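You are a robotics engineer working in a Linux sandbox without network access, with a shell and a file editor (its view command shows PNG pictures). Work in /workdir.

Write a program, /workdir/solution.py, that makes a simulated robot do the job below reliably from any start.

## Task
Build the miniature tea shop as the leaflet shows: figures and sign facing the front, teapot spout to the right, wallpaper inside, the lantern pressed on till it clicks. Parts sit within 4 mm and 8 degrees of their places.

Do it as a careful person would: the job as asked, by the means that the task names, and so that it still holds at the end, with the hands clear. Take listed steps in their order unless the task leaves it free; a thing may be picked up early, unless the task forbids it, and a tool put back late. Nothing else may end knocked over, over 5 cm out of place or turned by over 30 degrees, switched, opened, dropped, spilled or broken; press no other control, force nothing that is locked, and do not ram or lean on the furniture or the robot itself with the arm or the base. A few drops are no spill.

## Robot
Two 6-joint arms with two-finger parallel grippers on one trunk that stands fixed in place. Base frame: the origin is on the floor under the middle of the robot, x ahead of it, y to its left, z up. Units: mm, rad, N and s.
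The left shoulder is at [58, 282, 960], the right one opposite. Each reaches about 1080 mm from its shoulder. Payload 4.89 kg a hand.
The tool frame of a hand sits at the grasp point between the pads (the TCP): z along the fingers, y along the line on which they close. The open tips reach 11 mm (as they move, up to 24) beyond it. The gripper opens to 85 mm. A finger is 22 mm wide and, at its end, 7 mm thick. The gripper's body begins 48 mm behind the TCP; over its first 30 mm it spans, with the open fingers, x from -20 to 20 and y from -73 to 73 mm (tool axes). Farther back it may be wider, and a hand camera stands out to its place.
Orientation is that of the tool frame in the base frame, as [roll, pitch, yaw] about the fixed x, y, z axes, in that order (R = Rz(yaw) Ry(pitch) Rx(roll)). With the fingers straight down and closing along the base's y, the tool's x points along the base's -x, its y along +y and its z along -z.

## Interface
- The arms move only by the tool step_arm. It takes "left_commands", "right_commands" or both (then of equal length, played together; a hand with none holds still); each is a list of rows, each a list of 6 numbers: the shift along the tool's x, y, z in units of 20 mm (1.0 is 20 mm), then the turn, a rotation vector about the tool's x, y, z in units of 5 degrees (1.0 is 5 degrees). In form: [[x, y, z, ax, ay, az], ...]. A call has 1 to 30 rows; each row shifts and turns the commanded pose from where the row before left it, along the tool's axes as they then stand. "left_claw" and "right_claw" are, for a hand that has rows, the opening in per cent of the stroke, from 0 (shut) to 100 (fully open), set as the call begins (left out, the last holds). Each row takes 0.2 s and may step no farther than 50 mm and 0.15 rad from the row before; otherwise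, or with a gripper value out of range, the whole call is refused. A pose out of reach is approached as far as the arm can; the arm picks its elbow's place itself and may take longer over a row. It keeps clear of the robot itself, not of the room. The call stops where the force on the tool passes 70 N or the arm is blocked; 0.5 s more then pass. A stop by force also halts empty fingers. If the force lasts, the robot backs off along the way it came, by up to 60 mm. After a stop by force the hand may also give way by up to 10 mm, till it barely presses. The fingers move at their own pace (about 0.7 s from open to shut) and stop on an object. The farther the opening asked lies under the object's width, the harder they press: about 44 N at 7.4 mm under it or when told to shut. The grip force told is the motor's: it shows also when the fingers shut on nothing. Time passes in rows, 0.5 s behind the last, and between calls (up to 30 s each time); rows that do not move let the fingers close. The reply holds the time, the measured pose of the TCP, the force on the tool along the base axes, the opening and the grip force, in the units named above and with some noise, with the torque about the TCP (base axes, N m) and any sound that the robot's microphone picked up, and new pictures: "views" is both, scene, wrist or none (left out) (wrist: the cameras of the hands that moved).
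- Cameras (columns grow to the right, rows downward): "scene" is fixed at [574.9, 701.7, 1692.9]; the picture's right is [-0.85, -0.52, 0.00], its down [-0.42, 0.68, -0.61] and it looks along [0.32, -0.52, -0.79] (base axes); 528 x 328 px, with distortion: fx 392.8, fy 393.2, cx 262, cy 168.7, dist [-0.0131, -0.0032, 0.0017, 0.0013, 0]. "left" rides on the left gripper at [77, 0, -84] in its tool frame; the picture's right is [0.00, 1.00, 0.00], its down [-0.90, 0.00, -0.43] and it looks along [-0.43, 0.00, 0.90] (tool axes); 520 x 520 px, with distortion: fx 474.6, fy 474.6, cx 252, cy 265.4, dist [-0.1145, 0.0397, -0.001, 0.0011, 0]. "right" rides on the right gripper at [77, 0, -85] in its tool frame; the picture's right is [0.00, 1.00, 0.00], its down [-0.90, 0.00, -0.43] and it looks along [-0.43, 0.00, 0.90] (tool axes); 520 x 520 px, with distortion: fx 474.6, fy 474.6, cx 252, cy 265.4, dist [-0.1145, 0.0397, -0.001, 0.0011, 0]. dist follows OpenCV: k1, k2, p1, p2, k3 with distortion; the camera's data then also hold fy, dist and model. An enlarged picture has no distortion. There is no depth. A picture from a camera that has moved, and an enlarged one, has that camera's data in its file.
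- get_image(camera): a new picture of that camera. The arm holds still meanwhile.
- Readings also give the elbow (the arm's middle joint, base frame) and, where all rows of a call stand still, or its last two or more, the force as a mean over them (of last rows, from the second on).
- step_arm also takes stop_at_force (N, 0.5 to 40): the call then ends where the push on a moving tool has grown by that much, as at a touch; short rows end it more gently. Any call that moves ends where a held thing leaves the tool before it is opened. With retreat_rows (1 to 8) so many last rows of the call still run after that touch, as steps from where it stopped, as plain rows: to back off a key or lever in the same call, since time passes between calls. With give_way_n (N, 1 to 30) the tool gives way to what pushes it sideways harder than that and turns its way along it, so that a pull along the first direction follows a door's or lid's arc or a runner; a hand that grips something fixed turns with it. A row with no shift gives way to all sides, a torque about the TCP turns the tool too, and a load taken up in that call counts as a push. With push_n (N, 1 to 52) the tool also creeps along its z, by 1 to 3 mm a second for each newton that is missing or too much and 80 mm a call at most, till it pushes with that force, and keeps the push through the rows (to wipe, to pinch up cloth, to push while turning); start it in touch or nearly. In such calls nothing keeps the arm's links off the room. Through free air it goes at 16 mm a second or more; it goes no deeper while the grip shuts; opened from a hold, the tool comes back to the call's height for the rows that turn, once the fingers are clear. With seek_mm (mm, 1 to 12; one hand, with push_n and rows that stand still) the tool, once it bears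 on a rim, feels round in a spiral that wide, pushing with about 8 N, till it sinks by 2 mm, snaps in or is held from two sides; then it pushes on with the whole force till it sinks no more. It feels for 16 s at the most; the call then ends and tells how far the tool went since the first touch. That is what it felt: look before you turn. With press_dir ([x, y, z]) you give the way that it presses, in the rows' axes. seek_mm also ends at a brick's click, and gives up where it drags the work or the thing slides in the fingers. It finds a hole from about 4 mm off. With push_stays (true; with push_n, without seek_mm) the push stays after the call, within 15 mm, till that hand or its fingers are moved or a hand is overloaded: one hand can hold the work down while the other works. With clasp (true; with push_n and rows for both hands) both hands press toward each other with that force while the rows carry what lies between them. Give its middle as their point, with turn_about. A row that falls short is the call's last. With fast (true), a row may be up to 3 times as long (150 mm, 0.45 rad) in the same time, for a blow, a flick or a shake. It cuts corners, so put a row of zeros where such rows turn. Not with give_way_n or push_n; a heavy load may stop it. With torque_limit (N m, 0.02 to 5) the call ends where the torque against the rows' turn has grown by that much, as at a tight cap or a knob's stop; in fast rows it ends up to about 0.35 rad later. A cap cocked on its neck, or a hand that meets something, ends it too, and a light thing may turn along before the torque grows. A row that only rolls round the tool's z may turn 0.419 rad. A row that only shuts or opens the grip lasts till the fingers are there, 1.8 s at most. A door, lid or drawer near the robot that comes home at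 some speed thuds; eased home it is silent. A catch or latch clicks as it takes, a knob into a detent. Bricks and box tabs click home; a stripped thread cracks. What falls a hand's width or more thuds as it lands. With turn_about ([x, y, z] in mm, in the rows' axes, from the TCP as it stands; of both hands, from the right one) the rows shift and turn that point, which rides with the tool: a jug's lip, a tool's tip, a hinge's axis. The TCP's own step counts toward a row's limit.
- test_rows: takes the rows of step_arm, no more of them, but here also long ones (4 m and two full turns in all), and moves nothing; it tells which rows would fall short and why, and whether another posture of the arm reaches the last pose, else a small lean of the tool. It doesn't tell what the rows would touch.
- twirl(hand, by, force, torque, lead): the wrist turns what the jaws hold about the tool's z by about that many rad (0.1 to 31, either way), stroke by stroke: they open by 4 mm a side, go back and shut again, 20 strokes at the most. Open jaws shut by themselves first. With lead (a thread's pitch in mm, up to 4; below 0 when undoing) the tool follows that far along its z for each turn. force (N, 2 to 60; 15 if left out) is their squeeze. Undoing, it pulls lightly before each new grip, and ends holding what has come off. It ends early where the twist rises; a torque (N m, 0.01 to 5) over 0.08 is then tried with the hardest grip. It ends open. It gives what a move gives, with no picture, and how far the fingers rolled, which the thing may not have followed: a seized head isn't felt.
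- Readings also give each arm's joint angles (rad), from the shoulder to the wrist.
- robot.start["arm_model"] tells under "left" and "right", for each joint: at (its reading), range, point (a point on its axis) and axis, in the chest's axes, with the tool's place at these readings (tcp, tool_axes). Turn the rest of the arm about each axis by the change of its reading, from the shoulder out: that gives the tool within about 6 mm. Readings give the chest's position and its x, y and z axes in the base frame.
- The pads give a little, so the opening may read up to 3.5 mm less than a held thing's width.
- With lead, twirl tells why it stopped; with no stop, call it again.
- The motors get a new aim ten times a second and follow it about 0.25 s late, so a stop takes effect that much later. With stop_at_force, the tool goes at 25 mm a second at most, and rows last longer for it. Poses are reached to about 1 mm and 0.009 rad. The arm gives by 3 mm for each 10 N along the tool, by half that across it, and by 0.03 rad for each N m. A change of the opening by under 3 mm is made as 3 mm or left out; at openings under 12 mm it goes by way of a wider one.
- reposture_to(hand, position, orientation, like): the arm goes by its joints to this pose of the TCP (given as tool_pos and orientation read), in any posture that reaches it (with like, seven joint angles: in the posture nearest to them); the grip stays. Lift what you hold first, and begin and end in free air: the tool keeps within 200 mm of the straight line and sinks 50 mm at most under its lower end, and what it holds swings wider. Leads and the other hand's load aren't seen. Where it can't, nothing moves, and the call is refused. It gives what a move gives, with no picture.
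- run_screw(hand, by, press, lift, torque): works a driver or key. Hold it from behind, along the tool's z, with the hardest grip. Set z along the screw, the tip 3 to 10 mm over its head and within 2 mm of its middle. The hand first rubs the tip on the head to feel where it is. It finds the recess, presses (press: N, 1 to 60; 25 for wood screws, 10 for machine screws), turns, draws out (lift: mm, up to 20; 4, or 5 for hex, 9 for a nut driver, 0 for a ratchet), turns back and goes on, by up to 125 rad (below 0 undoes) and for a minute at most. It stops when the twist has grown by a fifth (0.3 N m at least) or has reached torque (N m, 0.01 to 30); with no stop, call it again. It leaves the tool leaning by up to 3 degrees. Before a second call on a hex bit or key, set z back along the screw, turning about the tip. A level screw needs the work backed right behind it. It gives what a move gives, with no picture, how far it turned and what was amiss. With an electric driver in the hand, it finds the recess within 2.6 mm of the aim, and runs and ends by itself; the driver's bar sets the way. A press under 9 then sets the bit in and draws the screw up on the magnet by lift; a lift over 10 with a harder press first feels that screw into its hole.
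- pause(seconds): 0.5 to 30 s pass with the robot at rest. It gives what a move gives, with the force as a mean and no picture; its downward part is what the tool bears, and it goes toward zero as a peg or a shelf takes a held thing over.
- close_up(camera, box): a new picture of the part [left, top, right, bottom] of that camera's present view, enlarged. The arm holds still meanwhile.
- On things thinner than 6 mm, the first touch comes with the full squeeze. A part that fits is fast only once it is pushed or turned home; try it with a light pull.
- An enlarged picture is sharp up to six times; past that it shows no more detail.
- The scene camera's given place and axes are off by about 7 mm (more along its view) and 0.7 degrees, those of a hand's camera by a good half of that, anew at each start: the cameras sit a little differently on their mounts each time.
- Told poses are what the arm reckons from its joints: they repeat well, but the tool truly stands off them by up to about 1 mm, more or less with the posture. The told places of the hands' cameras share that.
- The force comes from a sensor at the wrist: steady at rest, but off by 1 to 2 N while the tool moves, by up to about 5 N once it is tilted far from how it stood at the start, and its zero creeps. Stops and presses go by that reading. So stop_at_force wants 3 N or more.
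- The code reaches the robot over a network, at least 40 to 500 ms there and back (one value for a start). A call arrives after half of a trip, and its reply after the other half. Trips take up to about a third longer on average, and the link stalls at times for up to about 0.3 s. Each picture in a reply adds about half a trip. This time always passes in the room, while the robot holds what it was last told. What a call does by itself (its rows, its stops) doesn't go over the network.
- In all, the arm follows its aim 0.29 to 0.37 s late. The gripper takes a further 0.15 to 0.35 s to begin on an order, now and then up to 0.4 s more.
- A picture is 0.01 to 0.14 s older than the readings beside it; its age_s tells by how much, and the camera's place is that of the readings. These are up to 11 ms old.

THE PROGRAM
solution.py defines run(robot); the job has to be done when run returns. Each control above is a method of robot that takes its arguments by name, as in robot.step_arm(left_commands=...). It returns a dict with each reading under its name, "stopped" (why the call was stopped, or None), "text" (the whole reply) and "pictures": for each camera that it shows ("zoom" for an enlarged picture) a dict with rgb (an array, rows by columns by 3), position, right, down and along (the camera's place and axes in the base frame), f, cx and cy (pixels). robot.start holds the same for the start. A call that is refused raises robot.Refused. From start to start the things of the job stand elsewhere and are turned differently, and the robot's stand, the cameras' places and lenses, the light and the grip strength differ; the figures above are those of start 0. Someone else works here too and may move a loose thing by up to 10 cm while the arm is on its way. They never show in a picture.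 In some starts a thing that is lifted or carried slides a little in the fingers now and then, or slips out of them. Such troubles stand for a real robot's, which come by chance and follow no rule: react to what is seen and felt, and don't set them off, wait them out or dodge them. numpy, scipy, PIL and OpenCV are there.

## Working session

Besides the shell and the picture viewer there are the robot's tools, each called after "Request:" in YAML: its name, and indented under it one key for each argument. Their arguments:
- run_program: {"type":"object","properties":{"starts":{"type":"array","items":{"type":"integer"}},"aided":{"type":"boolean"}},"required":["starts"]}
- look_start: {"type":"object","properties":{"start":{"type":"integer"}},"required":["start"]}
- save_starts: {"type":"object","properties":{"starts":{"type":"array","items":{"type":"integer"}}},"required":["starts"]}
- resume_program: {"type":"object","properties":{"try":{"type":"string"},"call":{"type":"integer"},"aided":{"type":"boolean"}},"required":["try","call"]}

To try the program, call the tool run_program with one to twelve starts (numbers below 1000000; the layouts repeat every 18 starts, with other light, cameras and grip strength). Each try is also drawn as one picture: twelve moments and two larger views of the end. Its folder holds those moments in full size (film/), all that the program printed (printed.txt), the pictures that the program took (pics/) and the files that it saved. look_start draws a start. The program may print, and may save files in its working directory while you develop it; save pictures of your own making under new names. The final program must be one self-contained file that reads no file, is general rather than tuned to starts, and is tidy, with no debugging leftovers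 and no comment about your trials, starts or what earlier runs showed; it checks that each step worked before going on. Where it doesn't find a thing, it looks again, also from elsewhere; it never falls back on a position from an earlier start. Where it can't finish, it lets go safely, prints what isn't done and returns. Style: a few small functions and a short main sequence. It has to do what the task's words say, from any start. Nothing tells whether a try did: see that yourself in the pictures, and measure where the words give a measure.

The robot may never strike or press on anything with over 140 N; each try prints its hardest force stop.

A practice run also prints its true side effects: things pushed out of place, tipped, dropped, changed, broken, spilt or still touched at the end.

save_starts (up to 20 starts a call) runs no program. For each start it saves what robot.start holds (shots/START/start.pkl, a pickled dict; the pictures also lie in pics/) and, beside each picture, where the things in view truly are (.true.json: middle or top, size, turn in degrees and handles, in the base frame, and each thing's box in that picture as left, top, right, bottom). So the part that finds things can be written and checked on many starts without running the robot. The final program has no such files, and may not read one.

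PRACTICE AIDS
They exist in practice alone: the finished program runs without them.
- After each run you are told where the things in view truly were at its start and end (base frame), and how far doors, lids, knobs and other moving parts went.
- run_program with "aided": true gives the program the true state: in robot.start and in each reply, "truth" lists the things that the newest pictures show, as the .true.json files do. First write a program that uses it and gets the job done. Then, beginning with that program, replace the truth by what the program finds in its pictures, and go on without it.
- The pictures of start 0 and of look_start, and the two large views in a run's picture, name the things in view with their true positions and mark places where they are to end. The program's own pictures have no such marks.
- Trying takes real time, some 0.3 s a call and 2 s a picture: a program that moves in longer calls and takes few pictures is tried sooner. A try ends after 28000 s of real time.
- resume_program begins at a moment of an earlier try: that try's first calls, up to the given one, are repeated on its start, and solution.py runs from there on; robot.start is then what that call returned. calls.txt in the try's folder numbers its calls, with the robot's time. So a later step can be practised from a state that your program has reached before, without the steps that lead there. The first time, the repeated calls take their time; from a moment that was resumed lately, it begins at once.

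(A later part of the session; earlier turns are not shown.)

Request:
run_program:
  starts: [275,276,277,278,279,280,281,282,283,284,285,286]
  aided: true

```text
start 275: the program ran to its end; ended at 2601 s after 937 calls; force stops 0; side effects: none; picture: runs/046_start275/film.png
truly, at the start (base frame, mm): miniature shop floor middle [919.0, 31.0, 755.0], turned -90.0 degrees; miniature dresser middle [988.0, -189.0, 776.0], turned 27.0 degrees; miniature counter middle [691.0, -52.0, 760.0], turned 155.0 degrees; miniature tea urn middle [876.0, -477.0, 767.0], turned -15.0 degrees; miniature teapot middle [884.0, -171.0, 753.0], turned 8.0 degrees; miniature cake middle [793.0, -108.0, 749.0], turned -90.0 degrees; miniature table middle [754.0, 122.0, 758.0], turned -38.0 degrees; miniature stool middle [776.0, -198.0, 753.0], turned 170.0 degrees; miniature stool middle [940.0, -243.0, 753.0], turned 101.0 degrees; miniature plant pot middle [825.0, -200.0, 760.0], turned -85.0 degrees; miniature bush middle [938.0, -300.0, 762.0], turned -14.0 degrees; miniature lamp post middle [721.0, -353.0, 777.0], turned 121.0 degrees; small cat figure middle [671.0, -144.0, 769.0], turned 164.0 degrees; small frog figure middle [663.0, -207.0, 768.0], turned 128.0 degrees; small rabbit figure middle [652.0, -297.0, 775.0], turned -89.0 degrees; long miniature wall middle [969.0, 406.0, 813.0], turned -78.0 degrees
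truly, at the end (base frame, mm): miniature shop floor middle [739.0, 45.0, 755.0], turned -90.0 degrees; miniature counter middle [745.0, 45.0, 782.0], turned -90.0 degrees; miniature tea urn middle [794.0, -35.0, 789.0], turned -105.0 degrees; miniature teapot middle [745.0, 83.0, 806.0], turned -89.0 degrees; miniature cake middle [745.0, 7.0, 802.0], turned -180.0 degrees; miniature table middle [678.0, 107.0, 780.0], turned -128.0 degrees; miniature stool middle [678.0, 153.0, 775.0], turned 80.0 degrees; miniature stool middle [679.0, 61.0, 775.0], turned -103.0 degrees; miniature plant pot middle [675.0, -7.0, 782.0], turned -174.0 degrees; miniature bush middle [676.0, -7.0, 815.0], turned -104.0 degrees; miniature lamp post middle [676.0, -67.0, 799.0], turned 32.0 degrees; small cat figure middle [791.0, 45.0, 791.0], turned -91.0 degrees; small frog figure middle [678.0, 153.0, 808.0], turned -91.0 degrees; small rabbit figure middle [679.0, 61.0, 815.0], turned -90.0 degrees; long miniature wall middle [821.0, 45.0, 811.0], turned -90.0 degrees; short miniature wall middle [780.0, 171.0, 816.0], turned 0.0 degrees
Mishap: the right hand was stopped on its way (injected drop).

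start 276: the program ran to its end; ended at 2859 s after 1010 calls; force stops 0; side effects: none; picture: runs/046_start276/film.png
truly, at the start (base frame, mm): miniature shop floor middle [856.0, 49.0, 755.0], turned -156.0 degrees; miniature dresser middle [802.0, -354.0, 776.0], turned -93.0 degrees; miniature counter middle [1017.0, -221.0, 760.0], turned 109.0 degrees; miniature tea urn middle [846.0, -133.0, 767.0], turned -97.0 degrees; miniature teapot middle [932.0, -228.0, 753.0], turned -74.0 degrees; miniature cake middle [720.0, -439.0, 749.0], turned -146.0 degrees; miniature table middle [936.0, -319.0, 758.0], turned -78.0 degrees; miniature stool middle [835.0, -212.0, 753.0], turned 156.0 degrees; miniature stool middle [881.0, -350.0, 753.0], turned 174.0 degrees; miniature plant pot middle [655.0, -49.0, 760.0], turned -94.0 degrees; miniature bush middle [663.0, -363.0, 762.0], turned -85.0 degrees; miniature lamp post middle [1025.0, -319.0, 777.0], turned -37.0 degrees; small cat figure middle [661.0, -139.0, 769.0], turned -89.0 degrees; small frog figure middle [678.0, -258.0, 768.0], turned -75.0 degrees; small rabbit figure middle [776.0, -228.0, 775.0], turned -72.0 degrees; long miniature wall middle [1048.0, 400.0, 813.0], turned -70.0 degrees
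truly, at the end (base frame, mm): miniature shop floor middle [796.0, 64.0, 755.0], turned -170.0 degrees; miniature dresser middle [882.0, 24.0, 798.0], turned -170.0 degrees; miniature counter middle [797.0, 58.0, 782.0], turned -170.0 degrees; miniature tea urn middle [727.0, -4.0, 789.0], turned -117.0 degrees; miniature teapot middle [835.0, 65.0, 806.0], turned -169.0 degrees; miniature cake middle [759.0, 51.0, 802.0], turned 45.0 degrees; miniature table middle [846.0, 134.0, 780.0], turned 52.0 degrees; miniature stool middle [801.0, 126.0, 775.0], turned -14.0 degrees; miniature stool middle [891.0, 142.0, 775.0], turned -34.0 degrees; miniature plant pot middle [734.0, 118.0, 782.0], turned 97.0 degrees; miniature bush middle [734.0, 118.0, 815.0], turned 106.0 degrees; miniature lamp post middle [675.0, 108.0, 799.0], turned -41.0 degrees; small cat figure middle [806.0, 13.0, 791.0], turned -169.0 degrees; small frog figure middle [892.0, 142.0, 808.0], turned -172.0 degrees; small rabbit figure middle [801.0, 126.0, 815.0], turned -170.0 degrees; long miniature wall middle [811.0, -17.0, 811.0], turned -170.0 degrees
Mishap: there was no room to fit the urn.

start 277: the program ran to its end; ended at 3533 s after 1151 calls; force stops 0; side effects: none; picture: runs/046_start277/film.png
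truly, at the start (base frame, mm): miniature shop floor middle [907.0, 91.0, 755.0], turned -88.0 degrees; miniature dresser middle [820.0, -223.0, 776.0], turned -95.0 degrees; miniature counter middle [992.0, -269.0, 760.0], turned 63.0 degrees; miniature tea urn middle [705.0, 128.0, 767.0], turned -78.0 degrees; miniature teapot middle [882.0, -231.0, 753.0], turned -90.0 degrees; miniature cake middle [957.0, -136.0, 749.0], turned 139.0 degrees; miniature table middle [872.0, -99.0, 758.0], turned 30.0 degrees; miniature stool middle [661.0, -388.0, 753.0], turned 83.0 degrees; miniature stool middle [785.0, -308.0, 753.0], turned -58.0 degrees; miniature plant pot middle [699.0, -23.0, 760.0], turned -131.0 degrees; miniature bush middle [758.0, 21.0, 762.0], turned 13.0 degrees; miniature lamp post middle [810.0, -410.0, 777.0], turned -147.0 degrees; small cat figure middle [668.0, -150.0, 769.0], turned -70.0 degrees; small frog figure middle [797.0, -131.0, 768.0], turned -75.0 degrees; small rabbit figure middle [663.0, -312.0, 775.0], turned -11.0 degrees; long miniature wall middle [935.0, 400.0, 813.0], turned -90.0 degrees
truly, at the end (base frame, mm): miniature shop floor middle [738.0, 75.0, 755.0], turned -88.0 degrees; miniature dresser middle [791.0, 154.0, 798.0], turned -89.0 degrees; miniature counter middle [744.0, 75.0, 782.0], turned 91.0 degrees; miniature tea urn middle [795.0, -3.0, 789.0], turned -166.0 degrees; miniature teapot middle [743.0, 113.0, 806.0], turned -87.0 degrees; miniature cake middle [745.0, 37.0, 802.0], turned -169.0 degrees; miniature table middle [676.0, 136.0, 780.0], turned -58.0 degrees; miniature stool middle [676.0, 182.0, 775.0], turned -5.0 degrees; miniature plant pot middle [675.0, 22.0, 782.0], turned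 138.0 degrees; miniature bush middle [673.0, 22.0, 815.0], turned -77.0 degrees; miniature lamp post middle [218.0, 36.0, 54.0], turned 97.0 degrees; small cat figure middle [791.0, 77.0, 791.0], turned -88.0 degrees; small frog figure middle [675.0, 182.0, 808.0], turned -87.0 degrees; small rabbit figure middle [678.0, 90.0, 815.0], turned -90.0 degrees; long miniature wall middle [820.0, 77.0, 811.0], turned -88.0 degrees; short miniature wall middle [777.0, 202.0, 816.0], turned 2.0 degrees
Mishap: the left hand was stopped on its way (injected drop).
Mishap: out of place: lamp.
Mishap: not found: lamp.
Mishap: not found: lamp.
Mishap: not found: lamp.
Mishap: not found: lamp.
Mishap: not found: lamp.
Stopped: not found: lamp. Not fitted: awning, sign, lamp.

start 278: the program ran to its end; ended at 2356 s after 829 calls; force stops 0; side effects: none; picture: runs/046_start278/film.png
truly, at the start (base frame, mm): miniature shop floor middle [883.0, 47.0, 755.0], turned -88.0 degrees; miniature dresser middle [891.0, -352.0, 776.0], turned -160.0 degrees; miniature counter middle [849.0, -467.0, 760.0], turned -56.0 degrees; miniature tea urn middle [857.0, -161.0, 767.0], turned -23.0 degrees; miniature teapot middle [888.0, -232.0, 753.0], turned -80.0 degrees; miniature cake middle [1023.0, -88.0, 749.0], turned 79.0 degrees; miniature table middle [984.0, -161.0, 758.0], turned 86.0 degrees; miniature stool middle [718.0, -222.0, 753.0], turned -167.0 degrees; miniature stool middle [774.0, -268.0, 753.0], turned -16.0 degrees; miniature plant pot middle [794.0, -183.0, 760.0], turned -9.0 degrees; miniature bush middle [1011.0, -248.0, 762.0], turned 141.0 degrees; small cat figure middle [668.0, -104.0, 769.0], turned -76.0 degrees; small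 frog figure middle [658.0, -189.0, 768.0], turned -116.0 degrees; small rabbit figure middle [756.0, -388.0, 775.0], turned -67.0 degrees; long miniature wall middle [995.0, 374.0, 813.0], turned -95.0 degrees; short miniature wall middle [941.0, 448.0, 818.0], turned -95.0 degrees
truly, at the end (base frame, mm): miniature shop floor middle [743.0, 77.0, 755.0], turned -88.0 degrees; miniature counter middle [749.0, 78.0, 782.0], turned 92.0 degrees; miniature teapot middle [747.0, 116.0, 806.0], turned -88.0 degrees; miniature cake middle [751.0, 40.0, 802.0], turned 141.0 degrees; miniature table middle [680.0, 137.0, 780.0], turned -171.0 degrees; miniature stool middle [682.0, 91.0, 775.0], turned 89.0 degrees; miniature stool middle [679.0, 183.0, 775.0], turned -104.0 degrees; miniature plant pot middle [681.0, 23.0, 782.0], turned -97.0 degrees; miniature bush middle [681.0, 23.0, 815.0], turned -147.0 degrees; miniature lamp post middle [683.0, -37.0, 799.0], turned 173.0 degrees; small frog figure middle [679.0, 183.0, 808.0], turned -89.0 degrees; small rabbit figure middle [683.0, 91.0, 815.0], turned -89.0 degrees; long miniature wall middle [825.0, 80.0, 811.0], turned -88.0 degrees; short miniature wall middle [781.0, 205.0, 816.0], turned 2.0 degrees; short miniature wall middle [789.0, -47.0, 816.0], turned -178.0 degrees; striped awning middle [785.0, 79.0, 879.0], turned 92.0 degrees
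Mishap: the left hand was stopped on its way (injected drop).

start 279: the program ran to its end; ended at 2802 s after 1008 calls; force stops 0; side effects: none; picture: runs/046_start279/film.png
truly, at the start (base frame, mm): miniature shop floor middle [889.0, -6.0, 755.0], turned -91.0 degrees; miniature dresser middle [830.0, -489.0, 776.0], turned 76.0 degrees; miniature counter middle [739.0, -524.0, 760.0], turned -79.0 degrees; miniature tea urn middle [674.0, -129.0, 767.0], turned 170.0 degrees; miniature teapot middle [877.0, -269.0, 753.0], turned -81.0 degrees; miniature cake middle [980.0, -302.0, 749.0], turned -17.0 degrees; miniature table middle [733.0, 26.0, 758.0], turned 125.0 degrees; miniature stool middle [904.0, -213.0, 753.0], turned 67.0 degrees; miniature stool middle [743.0, -411.0, 753.0], turned -160.0 degrees; miniature plant pot middle [755.0, -209.0, 760.0], turned -87.0 degrees; miniature bush middle [666.0, -38.0, 762.0], turned -20.0 degrees; miniature lamp post middle [892.0, -344.0, 777.0], turned -158.0 degrees; small cat figure middle [801.0, -305.0, 769.0], turned -79.0 degrees; small frog figure middle [680.0, -306.0, 768.0], turned -79.0 degrees; small rabbit figure middle [665.0, -374.0, 775.0], turned -80.0 degrees; long miniature wall middle [1003.0, 312.0, 813.0], turned -91.0 degrees
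truly, at the end (base frame, mm): miniature shop floor middle [762.0, 9.0, 755.0], turned -91.0 degrees; miniature counter middle [768.0, 9.0, 782.0], turned 89.0 degrees; miniature teapot middle [769.0, 47.0, 806.0], turned -91.0 degrees; miniature cake middle [767.0, -29.0, 802.0], turned 107.0 degrees; miniature table middle [703.0, 72.0, 780.0], turned 35.0 degrees; miniature stool middle [702.0, 26.0, 775.0], turned -23.0 degrees; miniature stool middle [704.0, 118.0, 775.0], turned 109.0 degrees; miniature plant pot middle [697.0, -42.0, 782.0], turned -178.0 degrees; miniature bush middle [697.0, -41.0, 815.0], turned -110.0 degrees; miniature lamp post middle [695.0, -102.0, 799.0], turned 104.0 degrees; small frog figure middle [704.0, 118.0, 808.0], turned -93.0 degrees; small rabbit figure middle [702.0, 26.0, 815.0], turned -92.0 degrees; long miniature wall middle [844.0, 8.0, 811.0], turned -91.0 degrees; short miniature wall middle [806.0, 134.0, 816.0], turned -1.0 degrees; short miniature wall middle [801.0, -118.0, 816.0], turned 179.0 degrees; striped awning middle [803.0, 8.0, 879.0], turned -92.0 degrees
Mishap: there was no room to fit the dresser.

start 280: the program ran to its end; ended at 4276 s after 1340 calls; force stops 0; side effects: none; picture: runs/046_start280/film.png
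truly, at the start (base frame, mm): miniature shop floor middle [794.0, 64.0, 755.0], turned -177.0 degrees; miniature dresser middle [761.0, -87.0, 776.0], turned 177.0 degrees; miniature counter middle [895.0, -119.0, 760.0], turned -179.0 degrees; miniature tea urn middle [805.0, -194.0, 767.0], turned 122.0 degrees; miniature teapot middle [875.0, -261.0, 753.0], turned -85.0 degrees; miniature cake middle [805.0, -432.0, 749.0], turned -82.0 degrees; miniature table middle [989.0, -278.0, 758.0], turned 21.0 degrees; miniature stool middle [983.0, -358.0, 753.0], turned 173.0 degrees; miniature stool middle [673.0, -395.0, 753.0], turned 132.0 degrees; miniature plant pot middle [689.0, -95.0, 760.0], turned -121.0 degrees; miniature bush middle [952.0, -195.0, 762.0], turned -113.0 degrees; miniature lamp post middle [819.0, -313.0, 777.0], turned 89.0 degrees; small cat figure middle [682.0, -157.0, 769.0], turned -91.0 degrees; small frog figure middle [708.0, -222.0, 768.0], turned -70.0 degrees; small rabbit figure middle [663.0, -339.0, 775.0], turned -102.0 degrees; long miniature wall middle [1024.0, 376.0, 813.0], turned -86.0 degrees
truly, at the end (base frame, mm): miniature shop floor middle [788.0, 62.0, 755.0], turned -178.0 degrees; miniature dresser middle [868.0, 11.0, 798.0], turned -178.0 degrees; miniature counter middle [788.0, 56.0, 782.0], turned -177.0 degrees; miniature tea urn middle [710.0, 4.0, 789.0], turned -57.0 degrees; miniature teapot middle [826.0, 58.0, 806.0], turned -175.0 degrees; miniature cake middle [751.0, 54.0, 802.0], turned 107.0 degrees; miniature table middle [847.0, 124.0, 780.0], turned 103.0 degrees; miniature stool middle [801.0, 122.0, 775.0], turned -144.0 degrees; miniature stool middle [893.0, 126.0, 775.0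], turned 149.0 degrees; miniature plant pot middle [733.0, 124.0, 782.0], turned 43.0 degrees; miniature bush middle [733.0, 124.0, 815.0], turned -72.0 degrees; miniature lamp post middle [673.0, 122.0, 799.0], turned -91.0 degrees; small cat figure middle [790.0, 10.0, 791.0], turned -178.0 degrees; small frog figure middle [893.0, 126.0, 808.0], turned -179.0 degrees; small rabbit figure middle [802.0, 122.0, 815.0], turned -179.0 degrees; long miniature wall middle [791.0, -20.0, 811.0], turned -178.0 degrees
Mishap: the right hand was stopped on its way (stopped in row 6 (right hand): the held thing left the tool; the commanded pose is now the measured one).
Mishap: the left hand was stopped on its way (injected drop).
Mishap: the left hand was stopped on its way (stopped in row 10 (left hand): the held thing left the tool; the commanded pose is now the measured one).
Mishap: the left hand was stopped on its way (stopped in row 3 (left hand): the force on the tool changed by as much as was asked; the commanded pose now lies on the row's line, as far along as the tool got).
Mishap: the left hand was stopped on its way (stopped in row 3 (left hand): the force on the tool changed by as much as was asked; the commanded pose now lies on the row's line, as far along as the tool got).
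Mishap: the short wall slipped out of the fingers.

start 281: the program did not end by itself; ended at 1966 s after 663 calls; force stops 0; side effects: none; picture: runs/046_start281/film.png
truly, at the start (base frame, mm): miniature shop floor middle [915.0, 126.0, 755.0], turned -91.0 degrees; miniature dresser middle [886.0, -257.0, 776.0], turned 19.0 degrees; miniature counter middle [996.0, -96.0, 760.0], turned 162.0 degrees; miniature tea urn middle [811.0, -228.0, 767.0], turned -90.0 degrees; miniature teapot middle [887.0, -76.0, 753.0], turned 112.0 degrees; miniature cake middle [975.0, -174.0, 749.0], turned -150.0 degrees; miniature table middle [908.0, -170.0, 758.0], turned 6.0 degrees; miniature stool middle [738.0, -257.0, 753.0], turned -95.0 degrees; miniature stool middle [749.0, 60.0, 753.0], turned -87.0 degrees; miniature plant pot middle [663.0, -20.0, 760.0], turned -71.0 degrees; miniature bush middle [1054.0, -208.0, 762.0], turned -67.0 degrees; miniature lamp post middle [815.0, -127.0, 777.0], turned 133.0 degrees; small cat figure middle [670.0, 84.0, 769.0], turned 127.0 degrees; small frog figure middle [655.0, -150.0, 768.0], turned -89.0 degrees; small rabbit figure middle [737.0, -109.0, 775.0], turned -107.0 degrees; long miniature wall middle [902.0, 485.0, 813.0], turned -107.0 degrees
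truly, at the end (base frame, mm): miniature shop floor middle [796.0, 98.0, 755.0], turned -91.0 degrees; miniature dresser middle [852.0, 175.0, 798.0], turned -90.0 degrees; miniature counter middle [802.0, 98.0, 782.0], turned -90.0 degrees; miniature tea urn middle [850.0, 17.0, 789.0], turned 179.0 degrees; miniature teapot middle [802.0, 136.0, 806.0], turned -91.0 degrees; miniature cake middle [802.0, 60.0, 802.0], turned -84.0 degrees; miniature table middle [737.0, 161.0, 780.0], turned 167.0 degrees; miniature stool middle [737.0, 206.0, 775.0], turned 175.0 degrees; miniature plant pot middle [732.0, 46.0, 782.0], turned -162.0 degrees; miniature bush middle [732.0, 47.0, 815.0], turned 3.0 degrees; miniature lamp post middle [732.0, -13.0, 799.0], turned 43.0 degrees; small cat figure middle [694.0, -273.0, 758.0], turned -138.0 degrees; small frog figure middle [737.0, 206.0, 808.0], turned -92.0 degrees; small rabbit figure middle [736.0, 115.0, 815.0], turned -92.0 degrees; long miniature wall middle [878.0, 97.0, 811.0], turned -91.0 degrees; short miniature wall middle [840.0, 223.0, 816.0], turned -1.0 degrees
Mishap: the right hand was stopped on its way (injected drop).

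start 282: the program ran to its end; ended at 3451 s after 1081 calls; force stops 0; side effects: none; picture: runs/046_start282/film.png
truly, at the start (base frame, mm): miniature shop floor middle [903.0, 55.0, 755.0], turned -175.0 degrees; miniature dresser middle [738.0, -434.0, 776.0], turned 26.0 degrees; miniature counter middle [973.0, -154.0, 760.0], turned -99.0 degrees; miniature tea urn middle [647.0, 38.0, 767.0], turned -13.0 degrees; miniature teapot middle [959.0, -251.0, 753.0], turned 140.0 degrees; miniature cake middle [893.0, -293.0, 749.0], turned -73.0 degrees; miniature table middle [807.0, -187.0, 758.0], turned 28.0 degrees; miniature stool middle [701.0, 39.0, 753.0], turned 74.0 degrees; miniature stool middle [810.0, -420.0, 753.0], turned 68.0 degrees; miniature plant pot middle [818.0, -88.0, 760.0], turned -93.0 degrees; miniature bush middle [911.0, -106.0, 762.0], turned -111.0 degrees; miniature lamp post middle [797.0, -355.0, 777.0], turned -83.0 degrees; small cat figure middle [669.0, -144.0, 769.0], turned -89.0 degrees; small frog figure middle [681.0, -200.0, 768.0], turned -90.0 degrees; small rabbit figure middle [650.0, -291.0, 775.0], turned -79.0 degrees; long miniature wall middle [948.0, 400.0, 813.0], turned -99.0 degrees
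truly, at the end (base frame, mm): miniature shop floor middle [798.0, 71.0, 755.0], turned -162.0 degrees; miniature lamp post middle [672.0, 96.0, 799.0], turned 154.0 degrees; striped awning middle [678.0, 348.0, 745.0], turned -90.0 degrees; shop sign middle [830.0, 420.0, 772.0], turned -99.0 degrees
Mishap: the fingers did not close on the stool.
Mishap: the right hand was stopped on its way (injected drop).
Mishap: not found: cake.
Mishap: not found: cake.
Mishap: not found: cake.
Mishap: not found: cake.
Mishap: not found: cake.
Mishap: not found: cake.
Stopped: not found: cake. Not fitted: cake, awning, sign.

start 283: the program ran to its end; ended at 2370 s after 772 calls; force stops 0; side effects: none; picture: runs/046_start283/film.png
truly, at the start (base frame, mm): miniature shop floor middle [857.0, 111.0, 755.0], turned -85.0 degrees; miniature dresser middle [980.0, -302.0, 776.0], turned 123.0 degrees; miniature counter middle [937.0, -82.0, 760.0], turned -176.0 degrees; miniature tea urn middle [805.0, -209.0, 767.0], turned -108.0 degrees; miniature teapot middle [864.0, -141.0, 753.0], turned -94.0 degrees; miniature cake middle [842.0, -433.0, 749.0], turned 69.0 degrees; miniature table middle [1005.0, -162.0, 758.0], turned -85.0 degrees; miniature stool middle [670.0, 49.0, 753.0], turned 25.0 degrees; miniature stool middle [870.0, -350.0, 753.0], turned 172.0 degrees; miniature plant pot middle [730.0, -103.0, 760.0], turned -115.0 degrees; miniature bush middle [715.0, -327.0, 762.0], turned -65.0 degrees; miniature lamp post middle [933.0, -219.0, 777.0], turned 1.0 degrees; small cat figure middle [720.0, -172.0, 769.0], turned -73.0 degrees; small frog figure middle [670.0, -113.0, 768.0], turned -171.0 degrees; small rabbit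 figure middle [685.0, -254.0, 775.0], turned -170.0 degrees; long miniature wall middle [909.0, 456.0, 813.0], turned -74.0 degrees
truly, at the end (base frame, mm): miniature shop floor middle [787.0, 83.0, 755.0], turned -86.0 degrees; miniature counter middle [793.0, 84.0, 782.0], turned -86.0 degrees; miniature teapot middle [790.0, 122.0, 806.0], turned -86.0 degrees; miniature cake middle [796.0, 47.0, 802.0], turned -16.0 degrees; miniature table middle [723.0, 141.0, 780.0], turned -16.0 degrees; miniature stool middle [726.0, 95.0, 775.0], turned -61.0 degrees; miniature stool middle [720.0, 187.0, 775.0], turned 85.0 degrees; miniature plant pot middle [727.0, 27.0, 782.0], turned 159.0 degrees; miniature bush middle [727.0, 27.0, 815.0], turned -152.0 degrees; miniature lamp post middle [731.0, -33.0, 799.0], turned 164.0 degrees; small cat figure middle [840.0, 87.0, 791.0], turned -86.0 degrees; small frog figure middle [720.0, 188.0, 808.0], turned -88.0 degrees; small rabbit figure middle [726.0, 95.0, 815.0], turned -86.0 degrees; long miniature wall middle [869.0, 89.0, 811.0], turned -86.0 degrees; short miniature wall middle [821.0, 212.0, 816.0], turned 4.0 degrees; short miniature wall middle [838.0, -39.0, 816.0], turned -176.0 degrees
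Mishap: the left hand was stopped on its way (injected drop).

start 284: the program ran to its end; ended at 2866 s after 977 calls; force stops 0; side effects: none; picture: runs/046_start284/film.png
truly, at the start (base frame, mm): miniature shop floor middle [818.0, 94.0, 755.0], turned 96.0 degrees; miniature dresser middle [933.0, -306.0, 776.0], turned 46.0 degrees; miniature counter middle [992.0, -185.0, 760.0], turned -167.0 degrees; miniature tea urn middle [965.0, -90.0, 767.0], turned 106.0 degrees; miniature teapot middle [835.0, -213.0, 753.0], turned -113.0 degrees; miniature cake middle [833.0, -377.0, 749.0], turned 146.0 degrees; miniature table middle [1010.0, -310.0, 758.0], turned -117.0 degrees; miniature stool middle [649.0, 76.0, 753.0], turned -119.0 degrees; miniature stool middle [941.0, -367.0, 753.0], turned -3.0 degrees; miniature plant pot middle [805.0, -114.0, 760.0], turned -99.0 degrees; miniature bush middle [730.0, -311.0, 762.0], turned -152.0 degrees; miniature lamp post middle [762.0, -384.0, 777.0], turned -10.0 degrees; small cat figure middle [669.0, -85.0, 769.0], turned -73.0 degrees; small frog figure middle [687.0, -192.0, 768.0], turned -71.0 degrees; small rabbit figure middle [761.0, -184.0, 775.0], turned -117.0 degrees; long miniature wall middle [994.0, 439.0, 813.0], turned -83.0 degrees
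truly, at the end (base frame, mm): miniature shop floor middle [778.0, 67.0, 755.0], turned 96.0 degrees; miniature dresser middle [731.0, -16.0, 798.0], turned 95.0 degrees; miniature counter middle [772.0, 67.0, 782.0], turned 96.0 degrees; miniature teapot middle [775.0, 29.0, 806.0], turned 96.0 degrees; miniature cake middle [768.0, 105.0, 802.0], turned -119.0 degrees; miniature table middle [843.0, 12.0, 780.0], turned -141.0 degrees; miniature stool middle [839.0, 58.0, 775.0], turned -22.0 degrees; miniature plant pot middle [836.0, 126.0, 782.0], turned -93.0 degrees; miniature bush middle [836.0, 126.0, 815.0], turned 74.0 degrees; miniature lamp post middle [830.0, 185.0, 799.0], turned -179.0 degrees; small cat figure middle [726.0, 62.0, 791.0], turned 96.0 degrees; small frog figure middle [848.0, -33.0, 808.0], turned 95.0 degrees; small rabbit figure middle [839.0, 58.0, 815.0], turned 96.0 degrees; long miniature wall middle [696.0, 59.0, 811.0], turned 96.0 degrees; short miniature wall middle [749.0, -63.0, 816.0], turned -174.0 degrees; short miniature wall middle [722.0, 188.0, 816.0], turned 6.0 degrees
Mishap: there was no room to fit the urn.
Mishap: the right hand was stopped on its way (injected drop).
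Mishap: there was no room to move the awning.

start 285: the program ran to its end; ended at 2612 s after 968 calls; force stops 0; side effects: none; picture: runs/046_start285/film.png
truly, at the start (base frame, mm): miniature shop floor middle [876.0, 155.0, 755.0], turned -89.0 degrees; miniature dresser middle [1000.0, -32.0, 776.0], turned -148.0 degrees; miniature counter middle [983.0, -134.0, 760.0], turned 1.0 degrees; miniature tea urn middle [1067.0, 250.0, 767.0], turned 123.0 degrees; miniature teapot middle [837.0, -153.0, 753.0], turned -102.0 degrees; miniature cake middle [983.0, -226.0, 749.0], turned -135.0 degrees; miniature table middle [805.0, -282.0, 758.0], turned -125.0 degrees; miniature stool middle [1038.0, -242.0, 753.0], turned -55.0 degrees; miniature stool middle [672.0, 100.0, 753.0], turned 92.0 degrees; miniature plant pot middle [848.0, -68.0, 760.0], turned -83.0 degrees; miniature bush middle [775.0, -91.0, 762.0], turned 67.0 degrees; miniature lamp post middle [874.0, -283.0, 777.0], turned 4.0 degrees; small cat figure middle [697.0, 17.0, 769.0], turned -91.0 degrees; small frog figure middle [664.0, -45.0, 768.0], turned -65.0 degrees; small rabbit figure middle [674.0, -233.0, 775.0], turned -86.0 degrees; long miniature wall middle [933.0, 522.0, 813.0], turned -78.0 degrees
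truly, at the end (base frame, mm): miniature shop floor middle [807.0, 111.0, 755.0], turned -75.0 degrees; miniature counter middle [812.0, 112.0, 782.0], turned 105.0 degrees; miniature teapot middle [803.0, 148.0, 806.0], turned -74.0 degrees; miniature cake middle [822.0, 76.0, 802.0], turned -175.0 degrees; miniature table middle [733.0, 155.0, 780.0], turned 160.0 degrees; miniature stool middle [721.0, 200.0, 775.0], turned 30.0 degrees; miniature stool middle [745.0, 111.0, 775.0], turned 16.0 degrees; miniature plant pot middle [758.0, 44.0, 782.0], turned -157.0 degrees; miniature bush middle [758.0, 44.0, 815.0], turned -28.0 degrees; miniature lamp post middle [774.0, -14.0, 799.0], turned -70.0 degrees; small frog figure middle [721.0, 200.0, 808.0], turned -76.0 degrees; small rabbit figure middle [745.0, 111.0, 815.0], turned -76.0 degrees; long miniature wall middle [886.0, 133.0, 811.0], turned -75.0 degrees; short miniature wall middle [815.0, 244.0, 816.0], turned 15.0 degrees; short miniature wall middle [880.0, 0.0, 816.0], turned -165.0 degrees; striped awning middle [847.0, 122.0, 879.0], turned 105.0 degrees
Mishap: there was no room to move the teapot.
Mishap: there was no room to move the teapot.

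start 286: the program ran to its end; ended at 2698 s after 940 calls; force stops 0; side effects: none; picture: runs/046_start286/film.png
truly, at the start (base frame, mm): miniature shop floor middle [858.0, 55.0, 755.0], turned -29.0 degrees; miniature dresser middle [765.0, -415.0, 776.0], turned -15.0 degrees; miniature counter middle [983.0, -269.0, 760.0], turned -89.0 degrees; miniature teapot middle [912.0, -226.0, 753.0], turned 64.0 degrees; miniature cake middle [981.0, -387.0, 749.0], turned 69.0 degrees; miniature table middle [995.0, -143.0, 758.0], turned 18.0 degrees; miniature stool middle [896.0, -403.0, 753.0], turned -135.0 degrees; miniature stool middle [786.0, -328.0, 753.0], turned -78.0 degrees; miniature plant pot middle [841.0, -154.0, 760.0], turned -116.0 degrees; miniature bush middle [867.0, -486.0, 762.0], turned 17.0 degrees; miniature lamp post middle [845.0, -315.0, 777.0], turned 59.0 degrees; small cat figure middle [744.0, -223.0, 769.0], turned -62.0 degrees; small frog figure middle [681.0, -141.0, 768.0], turned 111.0 degrees; small rabbit figure middle [688.0, -292.0, 775.0], turned -79.0 degrees; long miniature wall middle [959.0, 371.0, 813.0], turned -87.0 degrees; short miniature wall middle [896.0, 438.0, 818.0], turned -87.0 degrees
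truly, at the end (base frame, mm): miniature shop floor middle [768.0, 98.0, 755.0], turned -2.0 degrees; miniature dresser middle [692.0, 155.0, 798.0], turned -2.0 degrees; miniature counter middle [768.0, 103.0, 782.0], turned -2.0 degrees; miniature tea urn middle [850.0, 149.0, 789.0], turned -46.0 degrees; miniature teapot middle [731.0, 105.0, 806.0], turned -2.0 degrees; miniature cake middle [806.0, 103.0, 802.0], turned 68.0 degrees; miniature table middle [705.0, 39.0, 780.0], turned 171.0 degrees; miniature stool middle [658.0, 41.0, 775.0], turned -138.0 degrees; miniature stool middle [750.0, 38.0, 775.0], turned -80.0 degrees; miniature plant pot middle [818.0, 32.0, 782.0], turned -117.0 degrees; miniature bush middle [818.0, 33.0, 815.0], turned 15.0 degrees; miniature lamp post middle [878.0, 30.0, 799.0], turned -162.0 degrees; small cat figure middle [770.0, 149.0, 791.0], turned 0.0 degrees; small frog figure middle [658.0, 41.0, 808.0], turned -4.0 degrees; small rabbit figure middle [750.0, 39.0, 815.0], turned -2.0 degrees; long miniature wall middle [771.0, 180.0, 811.0], turned -2.0 degrees
Mishap: the fingers did not close on the floor.
Mishap: there was no room to move the cake.
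Mishap: there was no room to move the cake.
```

```bash
cd /workdir; tail -25 runs/046_start281/log.txt | cut -c1-220; tail -5 runs/046_start281/printed.txt; tail -3 runs/046_start281/calls.txt | cut -c1-200; ls runs/046_start281 | grep -v pkl
```

```text
[629|1816]  !! TROUBLE the right hand was stopped on its way (injected drop)
[630|1822] take_stock
[632|1829]    pic v153 right overview
[634|1833]    pic v154 right overview
[637|1843]    pic v155 right overview
[640|1855]    pic v156 left overview
[642|1860]    pic v157 left overview
[645|1870]    pic v158 left overview
[645|1870]    way floor m0.38 [ 0.6 -1.5 -0. ] 6
[645|1870]    refit rack(842.2,501.8,762.0,-106.6) m0.69 d[ 0.1 -0.3 -0.1]
[645|1870]  hunt cat [653.4 -65.3 871.6]
[645|1870]  checkpoint h645
[648|1891]    pic v159 right views_of
[650|1898]    pic v160 right views_of
[652|1904]    pic v161 right views_of
[654|1909]    pic v162 right views_of
[654|1909]    fallen? cat m0.03 n35 [ 621.3 -201.9  898.6] up [-3.  -4.3  8.5] lean 32 true [  71.5  -71.2 -138.3  115.9   84. ] 4 39s
[654|1909]    hunted catNone None 
[654|1909]    fallen? cat m0.35 n95 [ 694.1 -272.8  759.3] up [ 5.1  8.4 -2. ] lean 101 true [-1.8  0.7 -1.2 15.1 84. ] 6 39s
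[654|1909]  hunt cat [ 694.1 -272.8  759.3]
[654|1909]  checkpoint h654
[657|1948]    pic v163 right views_of
[659|1955]    pic v164 right views_of
[661|1961]    pic v165 right views_of
[663|1965]    pic v166 right views_of
Mishap: the right hand was stopped on its way (injected drop).
661 1961.5 s get_image
662 1965.2 s step_arm
663 1965.5 s get_image
calls.txt
film
film.png
log.txt
pics
printed.txt
solution.py
```

```bash
cd /workdir; grep -n -A40 'INJECTED DROP' runs/046_start282/log.txt | grep -v ' pic v' | cut -c1-200 | head -30; grep 'fallen?' runs/046_start282/log.txt | cut -c1-160 | head -14; dmesg 2>/dev/null | tail -5
```

```text
483:[707|1902]  INJECTED DROP cake (763.9,53.4,926.3,53.8)
484-[711|1908]  !! TROUBLE the right hand was stopped on its way (injected drop)
485-[712|1914] take_stock
492-[727|1956]    way floor m0.38 [-0.4  0.3  0.2] 6
493-[727|1956]    refit rack(889.5,410.4,762.0,-99.1) m0.77 d[-0.1 -0.4 -0. ]
494-[727|1956]  hunt cake [763.9  53.4 911.4]
495-[727|1956]  checkpoint h727
500-[736|1986]    fallen? cake m0.06 n29 [605.8 197.3 748.6] up [ 3.1 -2.5  9.2] lean 23 true [ 176.5 -178.5   24.9   -0.     0. ] 4 72s
501-[736|1986]    hunted cakeNone None 
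502-[736|1986]    fallen? cake m0.11 n32 [1089.  -291.8  757.5] up [-0.6  0.1 10. ] lean 4 true [-307.2  311.8   13.9   -0.     0. ] 6 56s
503-[736|1986]  hunt cake [1089.  -291.8  757.5]
504-[736|1986]  checkpoint h736
509-[745|2052]    fallen? cake m0.09 n52 [1093.5 -292.7  754.7] up [ 0.2 -0.2 10. ] lean 2 true [-311.5  312.7   16.4    0.     0. ] 4 23s
510-[745|2052]    hunted cakeNone None 
[107|357]    fallen? stool m0.41 n322 [652.4 111.6 753.6] up [ 0.1  0.  10. ] lean 0 true [-0.4  0.4 -0.6 -0.   0. ] 4 28s
[116|395]    fallen? stool m0.39 n903 [652.7 112.3 752.9] up [ 0. -0. 10.] lean 0 true [-0.6 -0.3  0.1 -0.   0. ] 8 24s
[736|1986]    fallen? cake m0.06 n29 [605.8 197.3 748.6] up [ 3.1 -2.5  9.2] lean 23 true [ 176.5 -178.5   24.9   -0.     0. ] 4 72s
[736|1986]    fallen? cake m0.11 n32 [1089.  -291.8  757.5] up [-0.6  0.1 10. ] lean 4 true [-307.2  311.8   13.9   -0.     0. ] 6 56s
[745|2052]    fallen? cake m0.09 n52 [1093.5 -292.7  754.7] up [ 0.2 -0.2 10. ] lean 2 true [-311.5  312.7   16.4    0.     0. ] 4 23s
[794|2268]    fallen? cake m0.11 n40 [1089.4 -291.1  755.1] up [-0.2  0.1 10. ] lean 1 true None 6 27s
[803|2327]    fallen? cake m0.13 n43 [1093.9 -156.9  852.9] up [-3.   6.4 -7.1] lean 135 true None 4 26s
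[852|2538]    fallen? cake m0.12 n34 [1089.4 -290.6  755.4] up [0.8 0.7 9.9] lean 6 true None 6 8s
[861|2584]    fallen? cake m0.09 n46 [1088.3 -157.8  871.5] up [-4.3 -3.9  8.1] lean 36 true None 4 15s
[910|2775]    fallen? cake m0.10 n37 [1089.8 -291.1  755.2] up [ 0.5  0.  10. ] lean 3 true None 6 8s
[919|2821]    fallen? cake m0.14 n42 [1101.6 -153.6  845.7] up [ 0.4 -5.3 -8.5] lean 148 true None 4 7s
[969|3003]    fallen? cake m0.10 n30 [1091.5 -290.8  752.3] up [ 1.   0.1 10. ] lean 6 true None 6 8s
[978|3045]    fallen? cake m0.16 n65 [1092.6 -118.2  772.2] up [-5.1  7.9 -3.4] lean 110 true None 4 5s
[988|3083]    fallen? cake m0.10 n162 [1091.7 -117.8  773. ] up [-5.3  7.8 -3.2] lean 109 true None 8 13s
```

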